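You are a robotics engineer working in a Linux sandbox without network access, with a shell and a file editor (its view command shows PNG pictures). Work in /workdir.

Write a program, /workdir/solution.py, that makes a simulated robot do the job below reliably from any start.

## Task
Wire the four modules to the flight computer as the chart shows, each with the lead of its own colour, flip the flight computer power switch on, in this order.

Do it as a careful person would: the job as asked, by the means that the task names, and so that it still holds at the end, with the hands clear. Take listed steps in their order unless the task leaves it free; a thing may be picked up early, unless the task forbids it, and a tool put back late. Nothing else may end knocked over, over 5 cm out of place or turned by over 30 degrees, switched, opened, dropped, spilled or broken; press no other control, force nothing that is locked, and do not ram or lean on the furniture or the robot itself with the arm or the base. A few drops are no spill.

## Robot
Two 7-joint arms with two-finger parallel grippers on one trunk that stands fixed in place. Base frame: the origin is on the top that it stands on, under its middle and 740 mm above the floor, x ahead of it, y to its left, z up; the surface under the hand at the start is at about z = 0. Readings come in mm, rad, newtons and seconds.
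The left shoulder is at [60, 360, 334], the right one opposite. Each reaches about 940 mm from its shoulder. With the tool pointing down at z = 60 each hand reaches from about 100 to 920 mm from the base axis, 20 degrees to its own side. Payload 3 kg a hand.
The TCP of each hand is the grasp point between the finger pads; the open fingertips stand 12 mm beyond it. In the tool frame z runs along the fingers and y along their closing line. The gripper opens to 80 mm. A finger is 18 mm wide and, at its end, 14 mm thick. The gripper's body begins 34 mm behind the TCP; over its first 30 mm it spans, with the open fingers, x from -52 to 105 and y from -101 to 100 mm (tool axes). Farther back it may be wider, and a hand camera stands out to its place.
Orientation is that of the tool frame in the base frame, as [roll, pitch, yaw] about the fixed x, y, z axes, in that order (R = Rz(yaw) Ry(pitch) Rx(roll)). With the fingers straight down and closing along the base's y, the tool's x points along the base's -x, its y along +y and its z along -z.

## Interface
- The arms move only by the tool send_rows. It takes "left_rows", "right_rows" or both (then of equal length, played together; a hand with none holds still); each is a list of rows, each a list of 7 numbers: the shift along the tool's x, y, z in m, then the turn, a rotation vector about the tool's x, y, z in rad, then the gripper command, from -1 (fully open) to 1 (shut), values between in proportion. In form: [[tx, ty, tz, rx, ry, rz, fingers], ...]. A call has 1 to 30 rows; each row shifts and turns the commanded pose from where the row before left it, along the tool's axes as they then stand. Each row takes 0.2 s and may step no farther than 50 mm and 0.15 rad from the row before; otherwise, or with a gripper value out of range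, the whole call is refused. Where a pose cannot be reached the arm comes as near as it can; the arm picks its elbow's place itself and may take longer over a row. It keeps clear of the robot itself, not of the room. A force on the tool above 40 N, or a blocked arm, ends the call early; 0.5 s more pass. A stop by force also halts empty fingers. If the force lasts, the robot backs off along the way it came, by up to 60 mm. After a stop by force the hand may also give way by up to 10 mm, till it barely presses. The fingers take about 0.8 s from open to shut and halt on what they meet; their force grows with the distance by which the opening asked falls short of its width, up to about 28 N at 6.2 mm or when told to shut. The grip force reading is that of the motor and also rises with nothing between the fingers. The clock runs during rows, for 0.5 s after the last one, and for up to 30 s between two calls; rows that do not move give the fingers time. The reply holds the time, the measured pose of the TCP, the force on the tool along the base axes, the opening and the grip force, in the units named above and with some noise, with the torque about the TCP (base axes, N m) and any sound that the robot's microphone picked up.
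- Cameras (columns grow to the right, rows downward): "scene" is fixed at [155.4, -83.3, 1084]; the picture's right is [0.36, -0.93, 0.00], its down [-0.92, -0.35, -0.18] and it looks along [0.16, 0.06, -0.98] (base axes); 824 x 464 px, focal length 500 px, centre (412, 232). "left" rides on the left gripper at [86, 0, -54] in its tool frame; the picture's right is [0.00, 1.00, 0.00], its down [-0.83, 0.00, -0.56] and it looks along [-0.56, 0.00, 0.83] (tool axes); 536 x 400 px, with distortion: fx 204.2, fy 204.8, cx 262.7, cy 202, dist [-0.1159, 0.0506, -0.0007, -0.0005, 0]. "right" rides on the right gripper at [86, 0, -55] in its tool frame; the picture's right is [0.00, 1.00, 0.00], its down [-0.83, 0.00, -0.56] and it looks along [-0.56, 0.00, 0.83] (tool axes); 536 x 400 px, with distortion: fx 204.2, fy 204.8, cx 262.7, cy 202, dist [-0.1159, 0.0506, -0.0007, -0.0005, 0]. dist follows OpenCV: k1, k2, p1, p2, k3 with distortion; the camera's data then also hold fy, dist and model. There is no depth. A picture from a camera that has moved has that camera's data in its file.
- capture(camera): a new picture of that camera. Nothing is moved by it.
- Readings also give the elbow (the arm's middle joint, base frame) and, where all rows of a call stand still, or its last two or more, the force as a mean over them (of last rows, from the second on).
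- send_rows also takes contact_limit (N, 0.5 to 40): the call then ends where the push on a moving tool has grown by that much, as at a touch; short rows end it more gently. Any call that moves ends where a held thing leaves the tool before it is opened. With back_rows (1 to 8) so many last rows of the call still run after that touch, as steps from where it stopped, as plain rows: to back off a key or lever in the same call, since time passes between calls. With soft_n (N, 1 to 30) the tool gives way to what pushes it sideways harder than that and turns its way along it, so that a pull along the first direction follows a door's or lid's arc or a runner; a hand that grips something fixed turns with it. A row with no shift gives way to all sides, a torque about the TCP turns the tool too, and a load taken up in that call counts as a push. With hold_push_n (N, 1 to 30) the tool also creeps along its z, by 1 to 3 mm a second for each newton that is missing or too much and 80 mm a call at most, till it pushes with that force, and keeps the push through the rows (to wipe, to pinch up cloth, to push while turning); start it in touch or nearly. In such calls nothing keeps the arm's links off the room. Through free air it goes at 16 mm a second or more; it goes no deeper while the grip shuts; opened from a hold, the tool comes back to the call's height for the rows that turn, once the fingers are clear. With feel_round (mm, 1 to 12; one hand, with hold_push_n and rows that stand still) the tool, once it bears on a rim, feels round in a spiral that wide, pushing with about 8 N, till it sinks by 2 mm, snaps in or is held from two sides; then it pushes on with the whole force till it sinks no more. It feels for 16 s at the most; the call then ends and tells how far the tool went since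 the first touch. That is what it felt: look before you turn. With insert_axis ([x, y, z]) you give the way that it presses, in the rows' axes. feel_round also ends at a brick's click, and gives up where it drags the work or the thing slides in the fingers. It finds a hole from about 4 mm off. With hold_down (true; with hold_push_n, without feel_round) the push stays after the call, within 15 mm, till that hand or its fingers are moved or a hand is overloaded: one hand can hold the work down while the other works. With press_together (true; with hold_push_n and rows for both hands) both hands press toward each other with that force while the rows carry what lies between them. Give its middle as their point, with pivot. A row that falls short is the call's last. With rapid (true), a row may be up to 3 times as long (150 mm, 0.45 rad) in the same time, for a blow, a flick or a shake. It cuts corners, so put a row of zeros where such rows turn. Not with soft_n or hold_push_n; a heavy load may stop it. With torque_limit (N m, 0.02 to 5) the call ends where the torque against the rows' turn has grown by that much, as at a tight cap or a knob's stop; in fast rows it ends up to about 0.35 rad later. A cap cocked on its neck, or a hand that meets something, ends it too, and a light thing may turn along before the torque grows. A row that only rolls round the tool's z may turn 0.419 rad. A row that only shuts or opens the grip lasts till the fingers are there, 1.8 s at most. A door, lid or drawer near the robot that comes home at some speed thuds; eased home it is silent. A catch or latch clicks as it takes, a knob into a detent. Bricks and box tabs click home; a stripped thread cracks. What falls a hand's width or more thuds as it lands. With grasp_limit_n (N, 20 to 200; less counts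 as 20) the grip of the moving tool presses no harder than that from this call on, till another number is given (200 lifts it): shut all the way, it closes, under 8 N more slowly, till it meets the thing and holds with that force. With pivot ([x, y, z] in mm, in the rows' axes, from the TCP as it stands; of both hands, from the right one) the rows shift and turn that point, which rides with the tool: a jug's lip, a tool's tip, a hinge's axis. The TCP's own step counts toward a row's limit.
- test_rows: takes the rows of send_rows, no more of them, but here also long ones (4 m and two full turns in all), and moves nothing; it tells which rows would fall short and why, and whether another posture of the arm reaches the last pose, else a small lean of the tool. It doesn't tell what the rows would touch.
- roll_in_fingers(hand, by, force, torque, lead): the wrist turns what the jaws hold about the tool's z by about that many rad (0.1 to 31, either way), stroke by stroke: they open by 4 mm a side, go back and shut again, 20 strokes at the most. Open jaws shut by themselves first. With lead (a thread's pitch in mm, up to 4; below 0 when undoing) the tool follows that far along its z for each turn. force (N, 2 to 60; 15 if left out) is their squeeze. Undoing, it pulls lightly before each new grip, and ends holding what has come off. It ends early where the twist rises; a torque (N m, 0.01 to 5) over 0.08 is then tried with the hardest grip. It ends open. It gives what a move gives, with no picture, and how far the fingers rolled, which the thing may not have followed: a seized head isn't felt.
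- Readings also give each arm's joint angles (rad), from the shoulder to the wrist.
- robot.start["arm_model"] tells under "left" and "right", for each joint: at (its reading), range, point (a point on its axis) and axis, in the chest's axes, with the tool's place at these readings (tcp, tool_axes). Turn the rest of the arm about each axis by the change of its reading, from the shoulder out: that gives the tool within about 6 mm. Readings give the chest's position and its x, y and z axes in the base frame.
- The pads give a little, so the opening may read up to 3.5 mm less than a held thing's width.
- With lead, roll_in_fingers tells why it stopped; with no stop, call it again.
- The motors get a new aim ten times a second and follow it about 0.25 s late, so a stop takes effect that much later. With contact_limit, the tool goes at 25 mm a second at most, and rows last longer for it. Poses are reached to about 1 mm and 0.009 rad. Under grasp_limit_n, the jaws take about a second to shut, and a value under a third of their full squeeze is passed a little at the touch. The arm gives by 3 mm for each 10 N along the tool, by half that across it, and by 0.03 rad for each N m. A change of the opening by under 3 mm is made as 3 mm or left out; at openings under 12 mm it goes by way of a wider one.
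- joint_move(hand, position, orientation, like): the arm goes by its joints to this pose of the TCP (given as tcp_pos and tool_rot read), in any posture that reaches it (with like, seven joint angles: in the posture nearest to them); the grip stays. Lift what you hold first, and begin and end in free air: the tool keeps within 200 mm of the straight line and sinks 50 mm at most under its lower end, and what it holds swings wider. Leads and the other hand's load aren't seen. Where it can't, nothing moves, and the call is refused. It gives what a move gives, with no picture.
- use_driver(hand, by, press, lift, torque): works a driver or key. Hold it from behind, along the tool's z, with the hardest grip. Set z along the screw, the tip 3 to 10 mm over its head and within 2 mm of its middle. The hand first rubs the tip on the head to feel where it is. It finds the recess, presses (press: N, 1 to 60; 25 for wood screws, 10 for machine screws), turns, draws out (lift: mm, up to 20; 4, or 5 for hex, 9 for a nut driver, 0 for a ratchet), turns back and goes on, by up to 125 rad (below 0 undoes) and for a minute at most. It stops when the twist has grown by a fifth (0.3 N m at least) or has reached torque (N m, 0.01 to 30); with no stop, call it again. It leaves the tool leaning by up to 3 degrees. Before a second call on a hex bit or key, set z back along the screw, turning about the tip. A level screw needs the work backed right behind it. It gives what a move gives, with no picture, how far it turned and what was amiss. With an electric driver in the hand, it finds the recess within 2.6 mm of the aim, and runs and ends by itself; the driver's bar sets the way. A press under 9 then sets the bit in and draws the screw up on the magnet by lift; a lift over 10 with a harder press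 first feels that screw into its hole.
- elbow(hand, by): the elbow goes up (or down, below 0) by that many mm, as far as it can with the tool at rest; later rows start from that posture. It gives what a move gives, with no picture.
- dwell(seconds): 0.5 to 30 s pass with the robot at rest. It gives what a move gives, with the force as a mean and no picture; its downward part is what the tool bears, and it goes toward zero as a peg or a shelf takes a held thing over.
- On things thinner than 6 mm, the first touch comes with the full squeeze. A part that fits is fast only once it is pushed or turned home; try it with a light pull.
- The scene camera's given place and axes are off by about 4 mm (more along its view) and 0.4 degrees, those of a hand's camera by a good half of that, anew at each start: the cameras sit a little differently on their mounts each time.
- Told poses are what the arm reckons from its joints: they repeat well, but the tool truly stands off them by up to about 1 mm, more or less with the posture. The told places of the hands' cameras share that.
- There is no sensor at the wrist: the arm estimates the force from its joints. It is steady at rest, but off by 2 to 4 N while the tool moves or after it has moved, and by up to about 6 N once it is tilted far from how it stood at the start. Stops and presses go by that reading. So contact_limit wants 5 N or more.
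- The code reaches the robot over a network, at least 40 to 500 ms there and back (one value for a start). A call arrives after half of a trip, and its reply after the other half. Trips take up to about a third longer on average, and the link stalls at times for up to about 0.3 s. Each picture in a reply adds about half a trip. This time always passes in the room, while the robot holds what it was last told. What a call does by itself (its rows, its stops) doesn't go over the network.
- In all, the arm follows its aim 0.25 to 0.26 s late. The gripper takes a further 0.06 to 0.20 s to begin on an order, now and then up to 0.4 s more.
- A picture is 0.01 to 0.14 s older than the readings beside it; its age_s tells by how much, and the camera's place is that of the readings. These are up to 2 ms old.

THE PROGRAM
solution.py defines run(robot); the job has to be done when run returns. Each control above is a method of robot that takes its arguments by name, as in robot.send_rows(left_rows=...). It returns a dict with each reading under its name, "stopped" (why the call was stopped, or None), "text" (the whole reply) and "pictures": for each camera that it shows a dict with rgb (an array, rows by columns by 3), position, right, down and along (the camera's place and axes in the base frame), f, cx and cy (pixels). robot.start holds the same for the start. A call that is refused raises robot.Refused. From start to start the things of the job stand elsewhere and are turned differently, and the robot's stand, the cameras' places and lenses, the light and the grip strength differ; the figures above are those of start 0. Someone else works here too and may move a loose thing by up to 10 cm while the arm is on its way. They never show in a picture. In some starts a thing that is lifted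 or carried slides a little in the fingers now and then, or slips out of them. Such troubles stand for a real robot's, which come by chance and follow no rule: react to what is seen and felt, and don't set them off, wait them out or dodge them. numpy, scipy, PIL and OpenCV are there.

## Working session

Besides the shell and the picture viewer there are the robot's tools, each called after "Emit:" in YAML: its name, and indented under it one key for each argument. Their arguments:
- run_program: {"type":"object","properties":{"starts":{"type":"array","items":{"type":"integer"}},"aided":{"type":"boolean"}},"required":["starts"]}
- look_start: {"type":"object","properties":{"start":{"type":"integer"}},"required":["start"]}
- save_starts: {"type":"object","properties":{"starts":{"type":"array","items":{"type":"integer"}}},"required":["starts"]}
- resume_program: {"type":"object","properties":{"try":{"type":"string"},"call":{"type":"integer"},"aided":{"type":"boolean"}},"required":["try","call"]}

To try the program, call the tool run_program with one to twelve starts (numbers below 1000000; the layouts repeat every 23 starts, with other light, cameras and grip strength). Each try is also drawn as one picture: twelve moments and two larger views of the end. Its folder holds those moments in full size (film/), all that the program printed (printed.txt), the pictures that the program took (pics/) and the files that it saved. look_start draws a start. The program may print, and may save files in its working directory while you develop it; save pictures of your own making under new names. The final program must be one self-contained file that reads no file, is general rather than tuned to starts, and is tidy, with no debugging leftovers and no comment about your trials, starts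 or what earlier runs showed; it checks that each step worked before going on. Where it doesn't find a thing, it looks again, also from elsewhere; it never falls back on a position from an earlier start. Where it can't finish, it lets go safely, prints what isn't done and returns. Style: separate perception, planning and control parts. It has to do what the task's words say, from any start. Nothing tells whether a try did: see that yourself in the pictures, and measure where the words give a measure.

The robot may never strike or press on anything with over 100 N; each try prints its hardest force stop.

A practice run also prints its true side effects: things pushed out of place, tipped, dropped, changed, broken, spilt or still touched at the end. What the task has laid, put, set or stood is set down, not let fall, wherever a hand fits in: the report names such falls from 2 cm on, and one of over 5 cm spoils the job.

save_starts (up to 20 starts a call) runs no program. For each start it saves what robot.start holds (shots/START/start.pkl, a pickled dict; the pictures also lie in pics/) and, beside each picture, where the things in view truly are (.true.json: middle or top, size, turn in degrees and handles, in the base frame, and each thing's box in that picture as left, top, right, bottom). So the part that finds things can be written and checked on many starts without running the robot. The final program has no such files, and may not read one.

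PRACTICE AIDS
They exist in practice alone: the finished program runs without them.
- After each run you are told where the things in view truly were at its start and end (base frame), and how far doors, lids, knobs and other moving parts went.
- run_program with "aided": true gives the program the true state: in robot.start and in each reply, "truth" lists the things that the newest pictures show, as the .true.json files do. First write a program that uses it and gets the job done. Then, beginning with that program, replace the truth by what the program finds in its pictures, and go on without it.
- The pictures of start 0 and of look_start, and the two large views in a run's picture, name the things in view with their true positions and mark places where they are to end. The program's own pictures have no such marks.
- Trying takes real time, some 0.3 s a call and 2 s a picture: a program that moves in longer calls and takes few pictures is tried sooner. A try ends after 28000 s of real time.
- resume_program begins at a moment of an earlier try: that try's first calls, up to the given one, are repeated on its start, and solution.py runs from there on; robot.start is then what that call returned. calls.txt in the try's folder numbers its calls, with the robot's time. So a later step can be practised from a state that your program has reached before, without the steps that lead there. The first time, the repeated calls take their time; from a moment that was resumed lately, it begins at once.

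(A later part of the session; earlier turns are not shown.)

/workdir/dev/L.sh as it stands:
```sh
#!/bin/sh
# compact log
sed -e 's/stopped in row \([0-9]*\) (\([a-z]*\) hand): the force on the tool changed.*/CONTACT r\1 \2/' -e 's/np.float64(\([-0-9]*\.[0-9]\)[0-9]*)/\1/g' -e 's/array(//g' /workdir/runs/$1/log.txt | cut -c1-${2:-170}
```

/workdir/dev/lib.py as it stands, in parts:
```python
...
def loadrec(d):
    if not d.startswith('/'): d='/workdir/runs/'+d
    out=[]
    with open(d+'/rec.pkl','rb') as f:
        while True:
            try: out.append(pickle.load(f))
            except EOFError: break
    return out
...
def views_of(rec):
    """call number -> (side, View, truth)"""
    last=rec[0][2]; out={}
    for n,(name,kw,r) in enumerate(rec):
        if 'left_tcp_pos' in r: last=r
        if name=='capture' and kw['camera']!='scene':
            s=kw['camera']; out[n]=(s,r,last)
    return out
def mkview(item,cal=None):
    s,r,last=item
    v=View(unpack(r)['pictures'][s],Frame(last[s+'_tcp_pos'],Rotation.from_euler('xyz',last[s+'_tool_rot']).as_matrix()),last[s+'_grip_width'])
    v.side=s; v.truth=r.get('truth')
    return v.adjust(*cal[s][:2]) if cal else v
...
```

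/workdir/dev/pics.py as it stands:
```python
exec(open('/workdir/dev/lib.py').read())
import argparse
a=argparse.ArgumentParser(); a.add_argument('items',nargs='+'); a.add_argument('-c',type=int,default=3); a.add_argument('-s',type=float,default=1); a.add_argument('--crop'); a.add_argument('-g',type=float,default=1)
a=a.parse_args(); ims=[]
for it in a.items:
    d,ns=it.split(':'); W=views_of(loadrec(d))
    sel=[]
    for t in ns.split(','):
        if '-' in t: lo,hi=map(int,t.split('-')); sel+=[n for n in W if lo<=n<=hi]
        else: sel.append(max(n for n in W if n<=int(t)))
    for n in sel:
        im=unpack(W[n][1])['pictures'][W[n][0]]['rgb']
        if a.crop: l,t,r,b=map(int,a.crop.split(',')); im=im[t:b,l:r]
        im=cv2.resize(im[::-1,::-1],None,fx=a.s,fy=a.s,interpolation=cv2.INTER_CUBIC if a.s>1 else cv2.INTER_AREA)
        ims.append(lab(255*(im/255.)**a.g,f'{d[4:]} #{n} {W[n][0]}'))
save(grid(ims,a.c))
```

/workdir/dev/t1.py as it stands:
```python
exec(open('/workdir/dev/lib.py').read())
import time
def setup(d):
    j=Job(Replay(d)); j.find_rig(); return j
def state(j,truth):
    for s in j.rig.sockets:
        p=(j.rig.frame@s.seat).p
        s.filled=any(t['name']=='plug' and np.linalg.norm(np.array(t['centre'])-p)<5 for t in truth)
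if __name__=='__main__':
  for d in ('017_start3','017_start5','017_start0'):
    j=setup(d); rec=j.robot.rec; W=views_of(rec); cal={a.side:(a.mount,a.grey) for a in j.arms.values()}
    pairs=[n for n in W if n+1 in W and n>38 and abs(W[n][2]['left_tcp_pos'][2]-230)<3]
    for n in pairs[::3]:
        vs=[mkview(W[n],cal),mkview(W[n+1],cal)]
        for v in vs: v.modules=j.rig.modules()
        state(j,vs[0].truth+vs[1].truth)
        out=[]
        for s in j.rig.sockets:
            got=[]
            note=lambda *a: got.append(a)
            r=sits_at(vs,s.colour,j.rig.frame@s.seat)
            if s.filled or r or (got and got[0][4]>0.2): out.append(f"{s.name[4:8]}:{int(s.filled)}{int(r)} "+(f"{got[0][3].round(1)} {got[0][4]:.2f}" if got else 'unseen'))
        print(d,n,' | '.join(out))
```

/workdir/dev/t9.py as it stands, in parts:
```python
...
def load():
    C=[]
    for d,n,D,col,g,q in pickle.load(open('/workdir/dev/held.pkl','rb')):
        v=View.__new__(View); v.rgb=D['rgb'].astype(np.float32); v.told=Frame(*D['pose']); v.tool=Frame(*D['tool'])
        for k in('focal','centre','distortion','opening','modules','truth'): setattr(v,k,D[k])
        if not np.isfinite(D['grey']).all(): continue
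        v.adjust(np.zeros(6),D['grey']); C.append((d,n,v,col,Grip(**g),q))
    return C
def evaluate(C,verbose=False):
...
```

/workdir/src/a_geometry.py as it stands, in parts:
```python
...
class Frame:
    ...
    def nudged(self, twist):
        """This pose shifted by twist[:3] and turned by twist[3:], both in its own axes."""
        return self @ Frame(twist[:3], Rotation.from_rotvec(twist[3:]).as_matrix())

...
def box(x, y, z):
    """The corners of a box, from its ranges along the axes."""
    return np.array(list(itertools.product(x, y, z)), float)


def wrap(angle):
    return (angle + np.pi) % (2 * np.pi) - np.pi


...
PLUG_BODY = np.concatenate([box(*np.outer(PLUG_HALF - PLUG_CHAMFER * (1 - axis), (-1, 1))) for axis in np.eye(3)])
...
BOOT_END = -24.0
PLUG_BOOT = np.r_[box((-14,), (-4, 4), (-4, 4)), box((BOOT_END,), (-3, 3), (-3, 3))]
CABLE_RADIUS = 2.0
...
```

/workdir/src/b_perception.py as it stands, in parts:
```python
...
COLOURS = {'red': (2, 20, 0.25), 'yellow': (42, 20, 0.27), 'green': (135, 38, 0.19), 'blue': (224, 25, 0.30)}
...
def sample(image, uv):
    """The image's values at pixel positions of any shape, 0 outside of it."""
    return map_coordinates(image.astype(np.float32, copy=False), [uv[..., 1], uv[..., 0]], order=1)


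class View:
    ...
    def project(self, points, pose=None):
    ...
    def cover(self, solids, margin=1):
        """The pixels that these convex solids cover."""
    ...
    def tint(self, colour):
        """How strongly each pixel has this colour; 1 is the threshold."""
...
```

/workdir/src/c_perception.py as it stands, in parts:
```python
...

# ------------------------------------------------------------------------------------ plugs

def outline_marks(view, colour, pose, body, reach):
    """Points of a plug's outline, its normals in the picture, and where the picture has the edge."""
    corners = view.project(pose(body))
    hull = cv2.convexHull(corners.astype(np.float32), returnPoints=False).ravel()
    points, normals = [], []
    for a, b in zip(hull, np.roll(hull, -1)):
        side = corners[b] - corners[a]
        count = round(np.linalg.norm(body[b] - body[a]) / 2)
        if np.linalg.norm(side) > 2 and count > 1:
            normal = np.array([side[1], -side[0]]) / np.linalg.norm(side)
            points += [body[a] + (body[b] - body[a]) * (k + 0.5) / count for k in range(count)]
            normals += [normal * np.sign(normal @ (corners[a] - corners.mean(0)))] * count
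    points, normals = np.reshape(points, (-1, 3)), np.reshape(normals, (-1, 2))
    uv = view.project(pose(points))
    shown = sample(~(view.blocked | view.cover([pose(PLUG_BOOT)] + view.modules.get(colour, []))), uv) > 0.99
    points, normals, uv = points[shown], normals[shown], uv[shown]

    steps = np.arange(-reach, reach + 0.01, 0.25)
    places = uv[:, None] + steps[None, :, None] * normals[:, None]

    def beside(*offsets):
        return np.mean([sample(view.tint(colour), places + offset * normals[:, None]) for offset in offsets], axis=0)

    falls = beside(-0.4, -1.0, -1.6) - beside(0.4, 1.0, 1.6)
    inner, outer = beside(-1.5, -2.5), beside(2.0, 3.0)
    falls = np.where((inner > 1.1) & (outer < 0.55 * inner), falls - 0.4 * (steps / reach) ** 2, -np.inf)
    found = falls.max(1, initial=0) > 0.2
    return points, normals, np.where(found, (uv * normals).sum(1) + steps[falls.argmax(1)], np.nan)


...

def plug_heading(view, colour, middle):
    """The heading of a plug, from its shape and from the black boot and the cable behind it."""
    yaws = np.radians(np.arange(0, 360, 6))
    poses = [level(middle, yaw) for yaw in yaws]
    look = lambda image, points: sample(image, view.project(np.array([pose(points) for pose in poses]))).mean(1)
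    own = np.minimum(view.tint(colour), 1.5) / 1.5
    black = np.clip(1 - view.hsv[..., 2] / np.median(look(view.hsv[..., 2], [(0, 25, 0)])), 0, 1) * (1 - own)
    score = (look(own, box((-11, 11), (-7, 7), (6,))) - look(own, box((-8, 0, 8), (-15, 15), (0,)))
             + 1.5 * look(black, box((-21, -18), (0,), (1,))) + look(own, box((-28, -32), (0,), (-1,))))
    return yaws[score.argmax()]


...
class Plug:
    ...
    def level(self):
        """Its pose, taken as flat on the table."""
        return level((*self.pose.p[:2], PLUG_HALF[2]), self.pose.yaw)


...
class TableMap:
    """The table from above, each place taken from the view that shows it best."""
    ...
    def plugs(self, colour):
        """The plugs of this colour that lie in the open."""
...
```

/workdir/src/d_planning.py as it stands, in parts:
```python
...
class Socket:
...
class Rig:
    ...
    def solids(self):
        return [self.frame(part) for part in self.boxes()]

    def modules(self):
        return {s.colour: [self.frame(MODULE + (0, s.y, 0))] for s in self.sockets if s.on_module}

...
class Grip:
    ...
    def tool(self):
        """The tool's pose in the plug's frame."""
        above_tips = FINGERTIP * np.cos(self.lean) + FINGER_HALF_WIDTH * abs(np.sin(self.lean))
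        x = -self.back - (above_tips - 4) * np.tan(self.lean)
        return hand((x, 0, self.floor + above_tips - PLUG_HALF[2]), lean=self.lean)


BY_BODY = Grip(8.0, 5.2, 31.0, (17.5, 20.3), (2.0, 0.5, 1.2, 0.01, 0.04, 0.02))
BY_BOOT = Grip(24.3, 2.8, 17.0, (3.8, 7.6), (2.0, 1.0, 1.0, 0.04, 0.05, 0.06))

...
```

View /workdir/v/a.png

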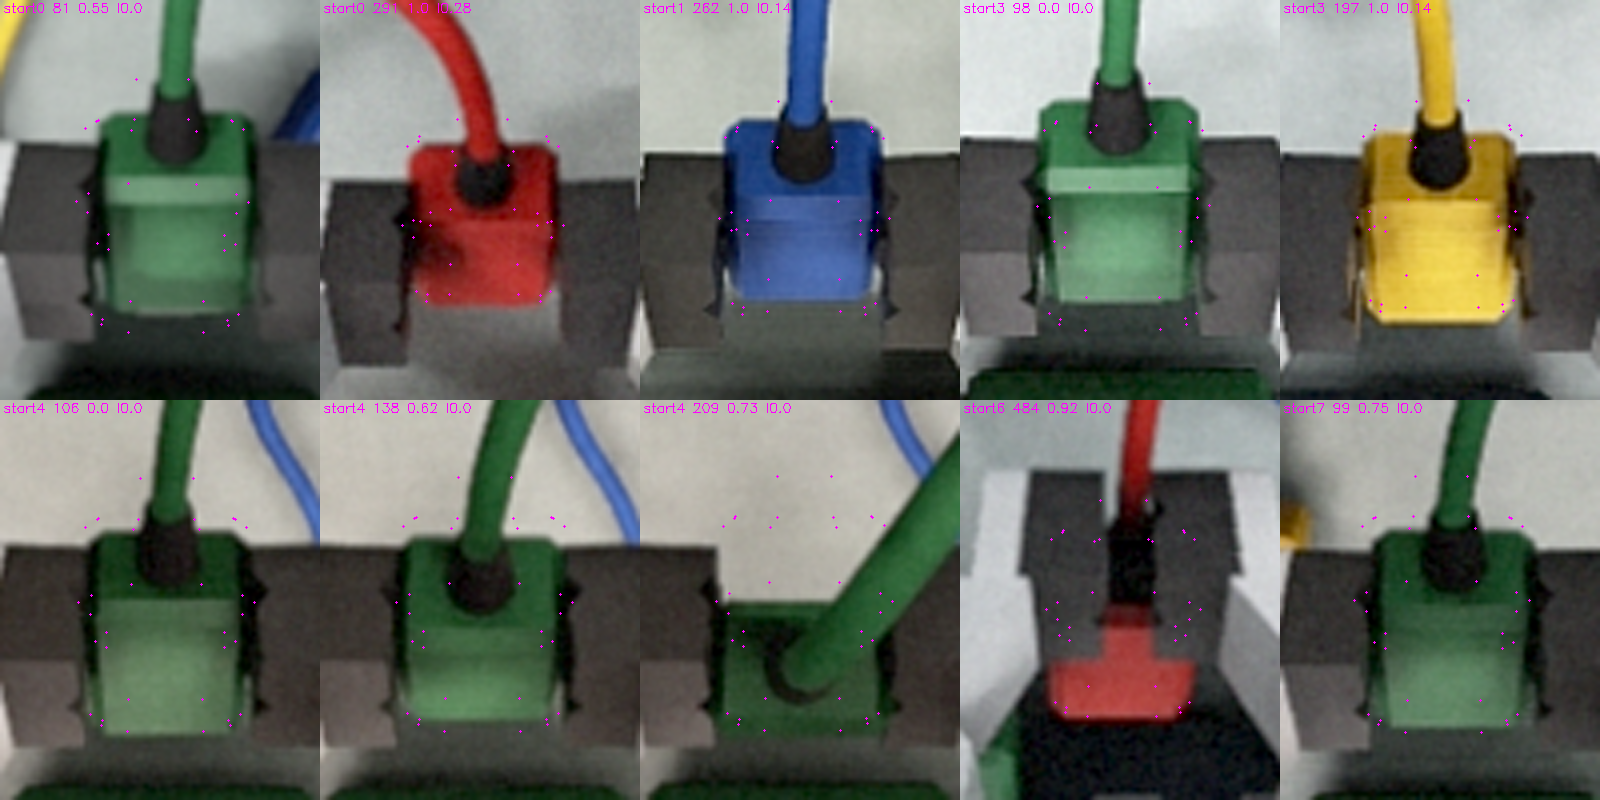

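```bash
cd /workdir && python3 - <<'E'
p='/workdir/src/c_perception.py'; s=open(p).read()
old=s[s.index("def outline_marks"):s.index("def plug_heading")]
new='''def outline(view, colour, pose, body):
    """The points of a plug's outline that show, and its normals in the picture."""
    corners = view.project(pose(body))
    hull = cv2.convexHull(corners.astype(np.float32), returnPoints=False).ravel()
    points, normals = [], []
    for a, b in zip(hull, np.roll(hull, -1)):
        side = corners[b] - corners[a]
        count = round(np.linalg.norm(body[b] - body[a]) / 2)
        if np.linalg.norm(side) > 2 and count > 1:
            normal = np.array([side[1], -side[0]]) / np.linalg.norm(side)
            points += [body[a] + (body[b] - body[a]) * (k + 0.5) / count for k in range(count)]
            normals += [normal * np.sign(normal @ (corners[a] - corners.mean(0)))] * count
    points, normals = np.reshape(points, (-1, 3)), np.reshape(normals, (-1, 2))
    hidden = view.blocked | view.cover([pose(PLUG_BOOT)] + view.modules.get(colour, []))
    shown = sample(~hidden, view.project(pose(points))) > 0.99
    return points[shown], normals[shown]


def outline_and_tail(view, colour, pose, body):
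    """The outline, and the edge between cable and boot, which tells from behind how the plug is pitched."""
    points, normals = outline(view, colour, pose, body)
    tail = box((BOOT_END,), np.linspace(-0.6, 0.6, 5), (CABLE_RADIUS,))
    return np.r_[points, tail], np.r_[normals, [(0.0, 1.0)] * len(tail)]


def find_edges(view, colour, uv, normals, reach):
    """Where the colour ends, within reach of each pixel position, measured along its normal; or NaN."""
    steps = np.arange(-reach, reach + 0.01, 0.25)
    places = uv[:, None] + steps[None, :, None] * normals[:, None]

    def beside(*offsets):
        return np.mean([sample(view.tint(colour), places + offset * normals[:, None]) for offset in offsets], axis=0)

    inner, outer = beside(-1.5, -2.5), beside(2.0, 3.0)
    falls = beside(-0.4, -1.0, -1.6) - beside(0.4, 1.0, 1.6) - 0.4 * (steps / reach) ** 2
    falls = np.where((inner > 1.1) & (outer < 0.55 * inner), falls, 0)
    return np.where(falls.max(1) > 0.2, (uv * normals).sum(1) + steps[falls.argmax(1)] - EDGE_BLEED, np.nan)


def fit_plug(views, colour, guess, spread, body=PLUG_BODY, marks_of=outline):
    """A plug's pose from its outline, and the share of the outline that agrees with it.

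    spread tells how far each of the six parts of the pose may be expected to lie from the guess."""
    spread, twist = np.array(spread, float), np.zeros(6)

    def gaps(twist):
        pose = guess.nudged(twist)
        return np.concatenate([(view.project(pose(points)) * normals).sum(1) - edges
                               for view, points, normals, edges in marks])

    for reach in (7, 4, 2, 2):
        marks, pose = [], guess.nudged(twist)
        for view in views:
            points, normals = marks_of(view, colour, pose, body)
            marks.append((view, points, normals, find_edges(view, colour, view.project(pose(points)), normals, reach)))
        if np.isfinite(gaps(twist)).sum() < 5:
            return guess, 0.0
        robust = lambda t: np.arctan(np.nan_to_num(gaps(t)) * 2 / reach) * reach / 2
        twist = least_squares(lambda t: np.r_[robust(t), t / spread], twist, x_scale=spread, max_nfev=12).x
    return guess.nudged(twist), np.mean(np.abs(np.nan_to_num(gaps(twist), nan=9)) < 1.0)


'''
s=s.replace(old,new).replace("# ------------------------------------------------------------------------------------ plugs\n","# ------------------------------------------------------------------------------------ plugs\n\nEDGE_BLEED = 0.0        # pixels by which a colour spreads past its edge\n\n")
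open(p,'w').write(s)
E
cat > dev/t10.py <<'E'
__name__='x'
exec(open('/workdir/dev/t9.py').read())
C=load()
# edge residuals at the nominal pose: back edge, front edge, tail
for d,n,v,col,grip,q in C:
    pose=v.tool@grip.tool.inv
    P,N=outline_and_tail(v,col,pose,PLUG_BODY); uv=v.project(pose(P))
    e=find_edges(v,col,uv,N,7)-(uv*N).sum(1)
    back=(P[:,0]<-10)&(P[:,0]>-20)&(N[:,1]<-0.8); front=(P[:,0]>10)&(N[:,1]>0.8); tail=P[:,0]<-20; side=np.abs(N[:,0])>0.8
    T=min((t for t in v.truth if t['name']=='plug'),key=lambda t:np.linalg.norm(t['centre']-pose.p))
    import warnings; warnings.simplefilter('ignore')
    b,f,t=-np.nanmedian(e[back]),np.nanmedian(e[front]),np.nanmedian(e[tail])
    print(d[4:],n,col,grip.lean,grip.back>10,'shift back %.1f front %.1f tail %.1f | grow %.1f tail-mid %.1f'%(b,f,t,(f-b)/2,t-(b+f)/2),'side %d %.1f'%(side.sum(),np.nanmean(e[side])),'tilt err %.1f'%(np.degrees(np.arccos(abs(pose.R[2,0])))-T['tilt']))
E
python3 dev/t10.py
```

```text
start0 55 green 0.14 False shift back 1.8 front -0.1 tail -0.8 | grow -0.9 tail-mid -1.6 side 0 nan tilt err 0.1
start0 81 green 0.0 False shift back -1.2 front -4.2 tail -3.0 | grow -1.5 tail-mid -0.2 side 1 -4.0 tilt err 0.4
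start0 86 green 0.0 False shift back -1.0 front -3.9 tail -2.8 | grow -1.4 tail-mid -0.3 side 0 nan tilt err 0.6
start0 113 yellow 0.14 False shift back 1.0 front 2.0 tail 2.5 | grow 0.5 tail-mid 1.0 side 0 nan tilt err 0.6
start0 138 yellow 0.28 False shift back 2.0 front 2.2 tail 3.5 | grow 0.1 tail-mid 1.4 side 0 nan tilt err 0.2
start0 218 blue 0.0 False shift back 0.5 front -0.2 tail 1.2 | grow -0.4 tail-mid 1.1 side 0 nan tilt err 0.4
start0 263 blue 0.0 False shift back 3.8 front 1.2 tail 2.8 | grow -1.2 tail-mid 0.2 side 1 -0.5 tilt err 0.4
start0 291 red 0.28 False shift back 2.2 front 1.5 tail 2.5 | grow -0.4 tail-mid 0.6 side 0 nan tilt err -0.2
start0 365 red 0.0 True shift back nan front 2.6 tail nan | grow nan tail-mid nan side 1 1.5 tilt err -0.3
start1 75 green 0.14 False shift back 0.2 front -1.6 tail -0.5 | grow -0.9 tail-mid 0.2 side 0 nan tilt err 0.3
start1 104 green 0.0 False shift back -2.5 front -4.5 tail -3.0 | grow -1.0 tail-mid 0.5 side 0 nan tilt err -0.6
start1 179 yellow 0.0 False shift back 1.2 front 0.8 tail 1.5 | grow -0.2 tail-mid 0.5 side 0 nan tilt err -0.3
start1 235 yellow 0.28 False shift back 0.8 front 0.0 tail 1.5 | grow -0.4 tail-mid 1.1 side 2 -0.8 tilt err -0.3
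start1 262 blue 0.14 False shift back -1.5 front -2.5 tail -2.0 | grow -0.5 tail-mid 0.0 side 0 nan tilt err 0.2
start1 312 blue 0.0 False shift back -0.5 front -1.4 tail -0.5 | grow -0.4 tail-mid 0.4 side 0 nan tilt err -0.4
start1 339 red 0.0 True shift back nan front 1.8 tail -5.8 | grow nan tail-mid nan side 0 nan tilt err -0.5
start1 436 red 0.28 False shift back 0.8 front -1.0 tail 1.0 | grow -0.9 tail-mid 1.1 side 2 -0.8 tilt err 0.2
start2 62 green 0.14 False shift back 2.0 front 0.5 tail 1.0 | grow -0.8 tail-mid -0.2 side 0 nan tilt err -0.5
start2 143 green 0.0 False shift back 2.0 front -0.4 tail 1.0 | grow -1.2 tail-mid 0.2 side 0 nan tilt err -0.2
start2 172 yellow 0.0 False shift back 2.2 front 2.2 tail 3.0 | grow 0.0 tail-mid 0.8 side 0 nan tilt err -0.4
start2 275 yellow 0.28 False shift back 1.9 front 3.8 tail 3.8 | grow 0.9 tail-mid 0.9 side 0 nan tilt err 0.3
start2 305 blue 0.0 False shift back 2.4 front -0.2 tail 1.8 | grow -1.3 tail-mid 0.7 side 0 nan tilt err 0.2
start2 383 blue 0.0 False shift back 1.5 front 1.0 tail 1.0 | grow -0.2 tail-mid -0.2 side 0 nan tilt err 0.3
start2 412 red 0.0 True shift back nan front 1.5 tail -0.8 | grow nan tail-mid nan side 0 nan tilt err -0.2
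start2 439 red 0.28 False shift back 2.5 front 1.2 tail 2.2 | grow -0.6 tail-mid 0.4 side 0 nan tilt err -0.7
start3 53 green 0.14 False shift back -0.5 front -1.5 tail -2.0 | grow -0.5 tail-mid -1.0 side 0 nan tilt err -0.3
start3 98 green 0.0 False shift back -4.6 front -4.2 tail -7.0 | grow 0.2 tail-mid -2.6 side 0 nan tilt err 0.3
start3 130 green 0.14 False shift back -1.2 front -1.6 tail -3.0 | grow -0.2 tail-mid -1.6 side 0 nan tilt err -0.7
start3 197 yellow 0.14 False shift back 1.8 front 4.2 tail -1.5 | grow 1.2 tail-mid -4.5 side 0 nan tilt err -5.4
start3 224 yellow 0.28 False shift back 0.8 front 0.2 tail 1.5 | grow -0.2 tail-mid 1.0 side 2 -0.6 tilt err -0.4
start3 272 blue 0.0 False shift back -0.5 front -0.5 tail -1.0 | grow 0.0 tail-mid -0.5 side 0 nan tilt err 0.1
start3 315 blue 0.0 False shift back -1.2 front -1.5 tail -2.0 | grow -0.1 tail-mid -0.6 side 0 nan tilt err -0.5
start3 323 blue 0.0 False shift back -2.0 front -2.1 tail -2.8 | grow -0.1 tail-mid -0.7 side 0 nan tilt err -0.4
start3 350 red 0.28 False shift back 1.0 front -0.5 tail 1.2 | grow -0.8 tail-mid 1.0 side 2 -0.9 tilt err 0.3
start3 402 blue 0.14 False shift back 0.4 front 0.8 tail -0.2 | grow 0.2 tail-mid -0.8 side 0 nan tilt err 0.5
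start3 485 red 0.0 True shift back nan front -0.5 tail -6.5 | grow nan tail-mid nan side 0 nan tilt err 0.2
start4 54 green 0.14 False shift back 1.5 front 0.8 tail -0.2 | grow -0.4 tail-mid -1.4 side 0 nan tilt err 0.3
start4 106 green 0.0 False shift back 4.2 front 3.2 tail 3.5 | grow -0.5 tail-mid -0.3 side 0 nan tilt err -0.4
start4 138 green 0.0 False shift back 5.6 front -0.2 tail nan | grow -2.9 tail-mid nan side 0 nan tilt err 12.4
start4 146 green 0.0 False shift back 5.8 front 1.0 tail nan | grow -2.4 tail-mid nan side 0 nan tilt err 10.0
start4 209 green 0.0 False shift back nan front 3.0 tail nan | grow nan tail-mid nan side 0 nan tilt err 29.6
start4 217 green 0.0 False shift back 1.0 front 3.0 tail nan | grow 1.0 tail-mid nan side 1 4.0 tilt err 30.7
start4 276 yellow 0.0 False shift back 2.0 front 2.2 tail 2.0 | grow 0.1 tail-mid -0.1 side 0 nan tilt err -0.5
start4 324 yellow 0.28 False shift back -0.0 front 4.1 tail 1.2 | grow 2.1 tail-mid -0.8 side 2 -0.4 tilt err 0.4
start4 370 blue 0.0 False shift back 0.8 front 1.0 tail -0.2 | grow 0.1 tail-mid -1.1 side 0 nan tilt err -0.5
start4 438 blue 0.0 False shift back -0.1 front 0.0 tail -0.8 | grow 0.1 tail-mid -0.7 side 0 nan tilt err 0.5
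start4 465 red 0.0 True shift back nan front 2.5 tail -4.4 | grow nan tail-mid nan side 0 nan tilt err -0.4
start5 91 yellow 0.28 False shift back 0.8 front 0.2 tail 1.0 | grow -0.2 tail-mid 0.5 side 0 nan tilt err -0.4
start5 118 yellow 0.28 False shift back 1.5 front 0.8 tail 2.5 | grow -0.4 tail-mid 1.4 side 1 -0.8 tilt err -0.3
start5 156 green 0.14 False shift back -0.2 front -1.1 tail -1.5 | grow -0.4 tail-mid -0.8 side 0 nan tilt err 0.4
start5 207 green 0.0 False shift back -0.2 front -0.6 tail -1.5 | grow -0.2 tail-mid -1.1 side 0 nan tilt err -0.3
start5 276 blue 0.0 False shift back 1.0 front -1.8 tail nan | grow -1.4 tail-mid nan side 0 nan tilt err -1.2
start5 302 blue 0.14 False shift back -0.2 front -0.5 tail -1.0 | grow -0.1 tail-mid -0.6 side 0 nan tilt err -0.5
start5 351 blue 0.0 False shift back 0.8 front -0.8 tail 0.5 | grow -0.8 tail-mid 0.5 side 1 0.2 tilt err 0.5
start5 379 red 0.28 False shift back 2.8 front 2.2 tail 3.2 | grow -0.2 tail-mid 0.8 side 0 nan tilt err -0.3
start6 72 yellow 0.0 False shift back 1.2 front 1.2 tail 2.2 | grow 0.0 tail-mid 1.0 side 0 nan tilt err -0.5
start6 122 yellow 0.28 False shift back -7.0 front 0.5 tail 1.5 | grow 3.8 tail-mid 4.8 side 2 0.1 tilt err -0.6
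start6 169 green 0.14 False shift back -0.0 front -1.8 tail -1.0 | grow -0.9 tail-mid -0.1 side 0 nan tilt err 0.3
start6 194 green 0.28 False shift back 2.2 front -0.1 tail 2.0 | grow -1.2 tail-mid 0.9 side 0 nan tilt err 0.6
start6 225 blue 0.0 False shift back -1.1 front 0.0 tail -1.8 | grow 0.6 tail-mid -1.2 side 0 nan tilt err -0.1
start6 251 blue 0.0 False shift back -1.2 front -1.2 tail -2.0 | grow 0.0 tail-mid -0.8 side 0 nan tilt err -0.6
start6 307 blue 0.0 False shift back 3.0 front 0.8 tail 3.2 | grow -1.1 tail-mid 1.4 side 0 nan tilt err 0.5
start6 484 red 0.0 True shift back nan front 3.2 tail -2.2 | grow nan tail-mid nan side 2 1.9 tilt err 0.5
start7 69 green 0.0 False shift back 1.1 front 0.5 tail 0.8 | grow -0.3 tail-mid -0.1 side 0 nan tilt err 0.2
start7 99 green 0.0 False shift back 3.9 front 1.8 tail 4.5 | grow -1.1 tail-mid 1.7 side 0 nan tilt err 4.7
start7 222 yellow 0.0 False shift back 0.8 front 0.8 tail 1.2 | grow 0.0 tail-mid 0.5 side 0 nan tilt err -0.5
start7 248 yellow 0.28 False shift back 3.9 front 4.0 tail 5.0 | grow 0.1 tail-mid 1.1 side 2 -3.2 tilt err -1.7
start7 315 blue 0.0 False shift back 2.0 front 1.4 tail 2.2 | grow -0.3 tail-mid 0.6 side 0 nan tilt err 0.6
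```

```bash
cd /workdir && python3 - <<'E'
p='/workdir/src/c_perception.py'; s=open(p).read()
s=s.replace(s[s.index("def outline_and_tail"):s.index("def find_edges")],'')
s=s.replace(", marks_of=outline","").replace("marks_of(view","outline(view").replace(" - EDGE_BLEED","").replace("\nEDGE_BLEED = 0.0        # pixels by which a colour spreads past its edge\n\n","")
open(p,'w').write(s)
E
cat > dev/t10.py <<'E'
__name__='x'
exec(open('/workdir/dev/t9.py').read())
C=[c for c in load() if (c[0][-1],c[1]) not in {('4',138),('4',146),('4',209),('4',217)}]
for pb,pt in (((2.0,0.5,1.2,0.01,0.04,0.02),(2.0,1.0,1.0,0.04,0.05,0.06)),((2.0,0.3,0.8,0.005,0.012,0.01),(2.0,0.6,0.6,0.02,0.02,0.04)),((2.0,0.3,0.4,0.005,0.008,0.01),(2.0,0.4,0.4,0.01,0.015,0.03))):
    evaluate([(d,n,v,col,replace(g,play=pt if g.back>10 else pb),q) for d,n,v,col,g,q in C])
E
python3 dev/t10.py
```

```text
58 mean [ 1.04 -0.06 -0.16 -0.73  0.59 -0.06 -0.02 -0.1 ] sd [1.16 0.48 0.69 1.32 1.08 0.48 0.63 1.06] q [0.71 0.75 1.   1.  ]
6 mean [ 1.25  0.31  0.21  0.63  0.3   0.24 -0.19 -0.13] sd [1.22 0.95 0.51 0.57 1.01 0.75 0.59 0.35] q [0.92 0.94 1.   1.  ]
58 mean [ 1.06 -0.06 -0.25 -0.18  0.59 -0.06 -0.02 -0.1 ] sd [1.25 0.48 0.73 1.   1.08 0.48 0.63 1.06] q [0.58 0.67 0.92 1.  ]
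6 mean [ 1.81  0.28 -0.12  0.09  0.3   0.24 -0.19 -0.13] sd [1.46 0.89 0.58 0.37 1.01 0.75 0.59 0.35] q [0.85 0.86 0.93 1.  ]
58 mean [ 1.04 -0.06 -0.23 -0.14  0.59 -0.06 -0.02 -0.1 ] sd [1.45 0.48 0.78 1.03 1.08 0.48 0.63 1.06] q [0.33 0.58 0.92 1.  ]
6 mean [ 2.16  0.24 -0.36  0.03  0.3   0.24 -0.19 -0.13] sd [1.61 0.78 0.66 0.36 1.01 0.75 0.59 0.35] q [0.79 0.82 0.91 0.95]
```

```bash
cd /workdir && python3 - <<'E'
p='/workdir/src/d_planning.py'; s=open(p).read()
s=s.replace("(2.0, 0.5, 1.2, 0.01, 0.04, 0.02)","(2.0, 0.3, 0.8, 0.005, 0.012, 0.01)").replace("(2.0, 1.0, 1.0, 0.04, 0.05, 0.06)","(2.0, 0.6, 0.6, 0.02, 0.02, 0.04)")
open(p,'w').write(s)
E
cat > dev/mk.py <<'E'
# cache of rig + calibration per run, and survey pairs
__name__='x'
exec(open('/workdir/dev/t1.py').read())
import os
def cached(d):
    f=f'/workdir/runs/{d}/setup.pkl'
    if not os.path.exists(f):
        j=setup(d)
        pickle.dump(dict(cal={a.side:(a.mount,a.grey,a.rig_frame.p,a.rig_frame.yaw) for a in j.arms.values()},frame=(j.rig.frame.p,j.rig.frame.yaw),sockets=[s.__dict__ for s in j.rig.sockets]),open(f,'wb'))
    D=pickle.load(open(f,'rb'))
    return Rig(level(*D['frame']),[Socket(**s) for s in D['sockets']]),D['cal']
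def surveys(d):
    rig,cal=cached(d); W=views_of(loadrec(d))
    for n in W:
        if n+1 in W and n>38 and abs(W[n][2]['left_tcp_pos'][2]-230)<6 and W[n][0]=='left':
            vs=[mkview(W[n],cal),mkview(W[n+1],cal)]
            for v in vs: v.modules=rig.modules()
            truth=(vs[0].truth or [])+(vs[1].truth or [])
            for s in rig.sockets:
                p=(rig.frame@s.seat).p
                s.filled=any(t['name']=='plug' and np.linalg.norm(np.array(t['centre'])-p)<5 for t in truth)
            yield n,rig,vs,truth
E
cat > dev/t11.py <<'E'
exec(open('/workdir/dev/mk.py').read())
tot=bad=0
for d in sys.argv[1:]:
    seen=set()
    for n,rig,vs,truth in surveys(d):
        T=TableMap(vs,rig.solids(),(30,rig.frame.p[0]+110),(-650,650))
        found=[(c,p) for c in COLOURS for p in T.plugs(c)]
        used=set()
        for t in truth:
            if t['name']!='plug' or t['centre'][2]>20: continue
            key=tuple(np.round(np.array(t['centre'])/3))
            m=[k for k,(c,p) in enumerate(found) if np.linalg.norm(p.pose.p[:2]-t['centre'][:2])<10]
            used|=set(m)
            if key in seen: continue
            seen.add(key); tot+=1
            side=t['foot_top_z'][1]-t['foot_top_z'][0]>17.5 and t['tilt']>80
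            if not m: print(d,n,'missed',t['centre'],t['yaw'],t['tilt'],t['foot_top_z']); bad+=1; continue
            c,p=found[m[0]]
            dy=np.degrees(wrap(p.pose.yaw-np.radians(t['yaw']+90))); e=np.linalg.norm(p.pose.p[:2]-t['centre'][:2])
            if abs(dy)>10 or e>4 or side!=p.on_side: bad+=1; print(d,n,c,t['centre'],'yaw',t['yaw']+90,'dyaw %.0f e %.1f'%(dy,e),'side',side,p.on_side,'q %.2f'%p.quality,t['tilt'],t['foot_top_z'])
        for k,(c,p) in enumerate(found):
            if k not in used and truth: print(d,n,'extra',c,p.pose.p,'%.2f'%p.quality)
print(tot,bad)
E
(python3 dev/t11.py 018_start0 018_start1 018_start2 018_start3 > v/o1.txt 2>&1 &  python3 dev/t11.py 018_start4 018_start5 018_start6 018_start7 > v/o2.txt 2>&1; wait); cat v/o1.txt v/o2.txt
```

```text
018_start0 166 extra yellow [338.05 106.44   6.99] 0.50
018_start0 203 extra yellow [333.06 104.27   9.99] 0.50
018_start0 272 extra yellow [336.97 128.99   7.  ] 0.45
018_start1 40 missed [545.0, -287.0, 7.0] -124.0 90 [0.0, 14.0]
018_start1 84 green [400.0, 244.0, 7.0] yaw 211.0 dyaw 180 e 1.5 side False False q 0.95 90 [0.0, 14.0]
018_start1 190 yellow [388.0, -241.0, 7.0] yaw 155.0 dyaw -177 e 0.9 side False False q 1.00 90 [0.0, 14.0]
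018_start1 219 yellow [345.0, -250.0, 7.0] yaw 144.0 dyaw -179 e 0.6 side False False q 1.00 90 [0.0, 14.0]
018_start2 183 yellow [299.0, -110.0, 14.0] yaw -16.0 dyaw -25 e 2.4 side True True q 0.97 88 [2.0, 25.0]
018_start2 202 yellow [252.0, -114.0, 7.0] yaw 128.0 dyaw 179 e 3.1 side False False q 0.83 90 [0.0, 14.0]
018_start2 259 yellow [227.0, -82.0, 7.0] yaw 115.0 dyaw 177 e 4.3 side False False q 0.94 90 [0.0, 14.0]
018_start3 209 yellow [391.0, -229.0, 7.0] yaw 140.0 dyaw 177 e 1.2 side False False q 1.00 90 [0.0, 14.0]
018_start3 254 extra blue [ 365.15 -124.57    7.02] 0.45
018_start3 494 extra yellow [344.42 190.39   9.96] 0.60
73 8
018_start4 64 green [393.0, 302.0, 7.0] yaw 208.0 dyaw -180 e 1.0 side False False q 1.00 90 [0.0, 14.0]
018_start4 91 green [284.0, 245.0, 7.0] yaw 236.0 dyaw -180 e 0.6 side False False q 0.88 90 [0.0, 14.0]
018_start4 114 green [382.0, -111.0, 10.0] yaw 161.0 dyaw 180 e 0.7 side False False q 1.00 78 [-2.0, 22.0]
018_start4 162 green [389.0, -112.0, 13.0] yaw 156.0 dyaw -180 e 1.5 side False False q 1.00 63 [-4.0, 30.0]
018_start4 233 green [389.0, -111.0, 16.0] yaw 154.0 dyaw -175 e 0.8 side False False q 0.92 52 [-5.0, 37.0]
018_start4 258 green [395.0, -123.0, 10.0] yaw 165.0 dyaw 180 e 0.6 side False False q 1.00 77 [-2.0, 22.0]
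018_start4 287 yellow [253.0, -55.0, 10.0] yaw 99.0 dyaw 164 e 0.9 side True True q 0.97 90 [0.0, 20.0]
018_start4 287 green [396.0, -123.0, 11.0] yaw 165.0 dyaw 180 e 0.4 side False False q 0.94 73 [-3.0, 25.0]
018_start4 307 yellow [234.0, 33.0, 7.0] yaw 119.0 dyaw 175 e 2.9 side False False q 0.76 90 [0.0, 14.0]
018_start4 355 green [326.0, -111.0, 16.0] yaw 129.0 dyaw -168 e 2.0 side False False q 1.00 69 [-3.0, 35.0]
018_start4 355 extra red [383.33 257.32   7.01] 0.54
018_start4 381 green [306.0, -186.0, 12.0] yaw 95.0 dyaw 179 e 1.9 side False False q 0.98 67 [-3.0, 28.0]
018_start4 381 extra red [383.38 257.6    7.01] 0.56
018_start4 400 extra red [383.09 256.71   7.02] 0.56
018_start4 426 green [303.0, -184.0, 14.0] yaw 90.0 dyaw -175 e 2.4 side False False q 0.93 78 [-2.0, 29.0]
018_start5 103 yellow [392.0, -230.0, 7.0] yaw 141.0 dyaw 178 e 0.9 side False False q 1.00 90 [0.0, 14.0]
018_start5 215 green [360.0, -184.0, 12.0] yaw 142.0 dyaw -178 e 0.6 side True False q 0.94 90 [0.0, 24.0]
018_start5 284 green [342.0, -290.0, 8.0] yaw 120.0 dyaw 179 e 0.7 side True False q 0.98 95 [-1.0, 17.0]
018_start5 313 green [332.0, -303.0, 7.0] yaw 107.0 dyaw 177 e 0.8 side False False q 1.00 90 [0.0, 14.0]
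018_start5 338 red [295.0, -64.0, 8.0] yaw -8.0 dyaw 174 e 1.0 side False False q 0.88 87 [0.0, 16.0]
018_start5 362 green [345.0, -276.0, 7.0] yaw 94.0 dyaw 179 e 1.0 side False False q 1.00 90 [0.0, 14.0]
018_start5 362 extra yellow [362.96  17.73   7.  ] 0.51
018_start5 390 extra yellow [373.52  45.81   9.97] 0.49
018_start5 404 red [350.0, -57.0, 9.0] yaw -73.0 dyaw 0 e 1.8 side True False q 1.00 83 [-1.0, 18.0]
018_start5 404 extra yellow [371.91  42.3    9.96] 0.54
018_start5 426 green [337.0, -223.0, 7.0] yaw 131.0 dyaw 178 e 0.4 side False False q 0.91 91 [0.0, 15.0]
018_start5 448 green [317.0, -190.0, 8.0] yaw 138.0 dyaw 180 e 0.8 side False False q 1.00 92 [0.0, 16.0]
018_start5 448 extra green [441.92 -63.57   7.  ] 0.59
018_start6 40 missed [498.0, 362.0, 7.0] -120.0 90 [0.0, 14.0]
018_start6 83 yellow [410.0, -267.0, 7.0] yaw 137.0 dyaw 180 e 1.7 side False False q 1.00 90 [0.0, 14.0]
018_start6 83 extra red [346.09  47.77   6.98] 0.51
018_start6 91 extra red [346.1   47.74   6.97] 0.56
018_start6 110 yellow [360.0, -250.0, 7.0] yaw 151.0 dyaw -180 e 1.6 side False False q 1.00 90 [0.0, 14.0]
018_start6 110 extra red [345.87  47.42   6.98] 0.51
018_start6 181 green [350.0, 309.0, 7.0] yaw 247.0 dyaw -178 e 1.1 side False False q 0.96 90 [0.0, 14.0]
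018_start6 206 extra yellow [397.55 183.54   6.97] 0.52
018_start6 233 extra yellow [396.18 180.93   9.99] 0.47
018_start6 270 extra yellow [398.19 184.2    6.97] 0.61
018_start6 318 extra yellow [397.73 183.13   6.97] 0.46
018_start6 395 extra yellow [397.52 183.23   6.98] 0.45
018_start6 411 extra yellow [397.29 182.9    6.98] 0.50
018_start6 433 extra yellow [397.46 183.43   6.98] 0.46
018_start6 467 extra yellow [397.54 182.56   6.98] 0.47
018_start7 78 green [362.0, -115.0, 8.0] yaw -47.0 dyaw -1 e 1.4 side True False q 1.00 86 [-1.0, 17.0]
018_start7 153 green [327.0, 59.0, 11.0] yaw 65.0 dyaw 1 e 6.6 side False False q 0.87 90 [4.0, 18.0]
018_start7 234 yellow [392.0, -153.0, 7.0] yaw 152.0 dyaw 178 e 0.9 side False False q 0.87 91 [0.0, 15.0]
018_start7 259 extra green [ 442.83 -138.06    7.06] 0.83
018_start7 268 extra green [ 442.79 -137.88    7.05] 0.83
018_start7 277 extra green [ 442.94 -135.61    7.02] 0.76
018_start7 323 green [343.0, -15.0, 7.0] yaw 231.0 dyaw 179 e 1.5 side False False q 0.98 90 [0.0, 14.0]
018_start7 343 red [311.0, 110.0, 10.0] yaw 256.0 dyaw 36 e 1.1 side True True q 1.00 90 [0.0, 20.0]
018_start7 343 green [421.0, -139.0, 9.0] yaw 21.0 dyaw -0 e 2.5 side True False q 0.98 99 [-1.0, 19.0]
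018_start7 343 blue [384.0, 560.0, 10.0] yaw 185.0 dyaw -12 e 2.3 side True False q 0.97 101 [-2.0, 21.0]
018_start7 384 blue [408.0, 439.0, 7.0] yaw 242.0 dyaw -1 e 4.1 side False False q 0.89 90 [0.0, 14.0]
018_start7 384 blue [260.0, 472.0, 10.0] yaw 243.0 dyaw -4 e 2.0 side True False q 0.78 101 [-2.0, 21.0]
018_start7 408 blue [329.0, 532.0, 7.0] yaw -67.0 dyaw -2 e 5.3 side False False q 0.73 90 [0.0, 14.0]
018_start7 408 blue [276.0, 475.0, 9.0] yaw -66.0 dyaw 2 e 8.9 side True False q 0.69 98 [-1.0, 19.0]
018_start7 436 blue [311.0, 565.0, 7.0] yaw -60.0 dyaw -2 e 5.4 side False False q 0.64 90 [0.0, 14.0]
018_start7 436 blue [276.0, 477.0, 9.0] yaw -60.0 dyaw 1 e 7.6 side True False q 0.67 99 [-1.0, 19.0]
018_start7 465 yellow [411.0, 107.0, 7.0] yaw 119.0 dyaw 179 e 1.8 side False False q 0.73 90 [0.0, 14.0]
127 39
```

```bash
cd /workdir && dev/S.sh 018_start3 | cut -c1-330 | tail -12; python3 dev/pics.py 018_start3:366,367,371,373,385,386 -c 3 -s 1
```

```text
#236 blue 430 [([430,-6],-24,0.9),([381,-122],-26,0.67)] => left 189 [387 16] -16 drag [348 6] |pz 12.2]
#255 blue 430 [([395,14],13,0.98),([379,-123],-4,0.74,True)] => left 0 [395 14] 13 port C 8.0 0 |pk 0.82 |held [-0.4 -0 -0.2 ] [0.0 -0.0 -0.2 ] 0.9 19.3 |push True [2.1 -0 -0.2]
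#281 blue 435 [None,([379,-123],-4,0.74,True)] => left 203 [338 -121] -15 drag [305 -171] c288 |pz 12.4]
#301 blue 440 [None,([345,-180],-31,1)] => right 0 [345 -180] -31 blue-m 8.0 0 |pk 0.94 |held [-0.1 0 -0.2 ] [-0.0 0.2 0.0] 0.9 19.3 c320 |push NO [-8.4 -0.6 0.8] |held [-0.4 0 -0.3] [-0.0 0.2 0.1] 0.8 19.3 <#329 right tool went since first touch: [7.9, 0.7, 0.8] heard: snap stopped> |push True [0.4 1.1 0.9]
#339 red 430 [([240,18],30,1),([356,-113],11,1)] => left 77 [240 18] 30 red-m 8.0 0.28 |pk 0.99 |held [0.6 -0 -0.0] [0.0 1.4 -0.0] 1.0 19.1 |push True [1.9 -0.1 -0.2]
#363 red 435 [None,([341,-76],-64,0.98)] => right 100 [341 -76] -64 [278 -24] 8.0 0 |pk 0.89 <#377 heard: pop CONTACT r5 right>
#392 blue 435 [None,([381,24],41,0.93)] => left 4 [381 24] 41 port C 8.0 0.14 |pk 0.8 |held [0.0 -0 0.1] [0.0 -0.1 -0.0] 1.0 19.3 |push True [2.2 -0.4 0.1]
#412 red 435 [None,([332,-48],-73,0.96)] => left 100 [332 -48] -73 [314 24] 8.0 0 |#416 SETBACK plug does not lie free where it was seen
#421 red 435 [None,([332,-48],-72,0.93)] => left 203 [314 11] -74 drag [216 32] |#424 SETBACK left arm was stopped on its way
#432 red 435 [None,([332,-48],-72,0.84)] => left 210 [307 29] -68 drag [209 50] |#435 SETBACK left arm was stopped on its way
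#449 red 435 [None,([332,-48],-73,0.84)] => left 214 [303 39] -70 drag [205 58] c456 |pz 12.3]
#472 red 435 [None,([262,2],-60,1)] => right 0 [262 2] -60 port E 24.3 0.0 |pk 0.99 |held [-0.1 0 -0.1 ] [0 0.1 -0 ] 1.0 5.8 |push True [0.8 0.4 -1.3] |#502 switch [41.18 -69.82 73.79] <#505 heard: click> |#505 pushed [42.58 -69.14 80.64] True |#512 switch [59.01 -70.06 73.22] |#513 END 1798
```

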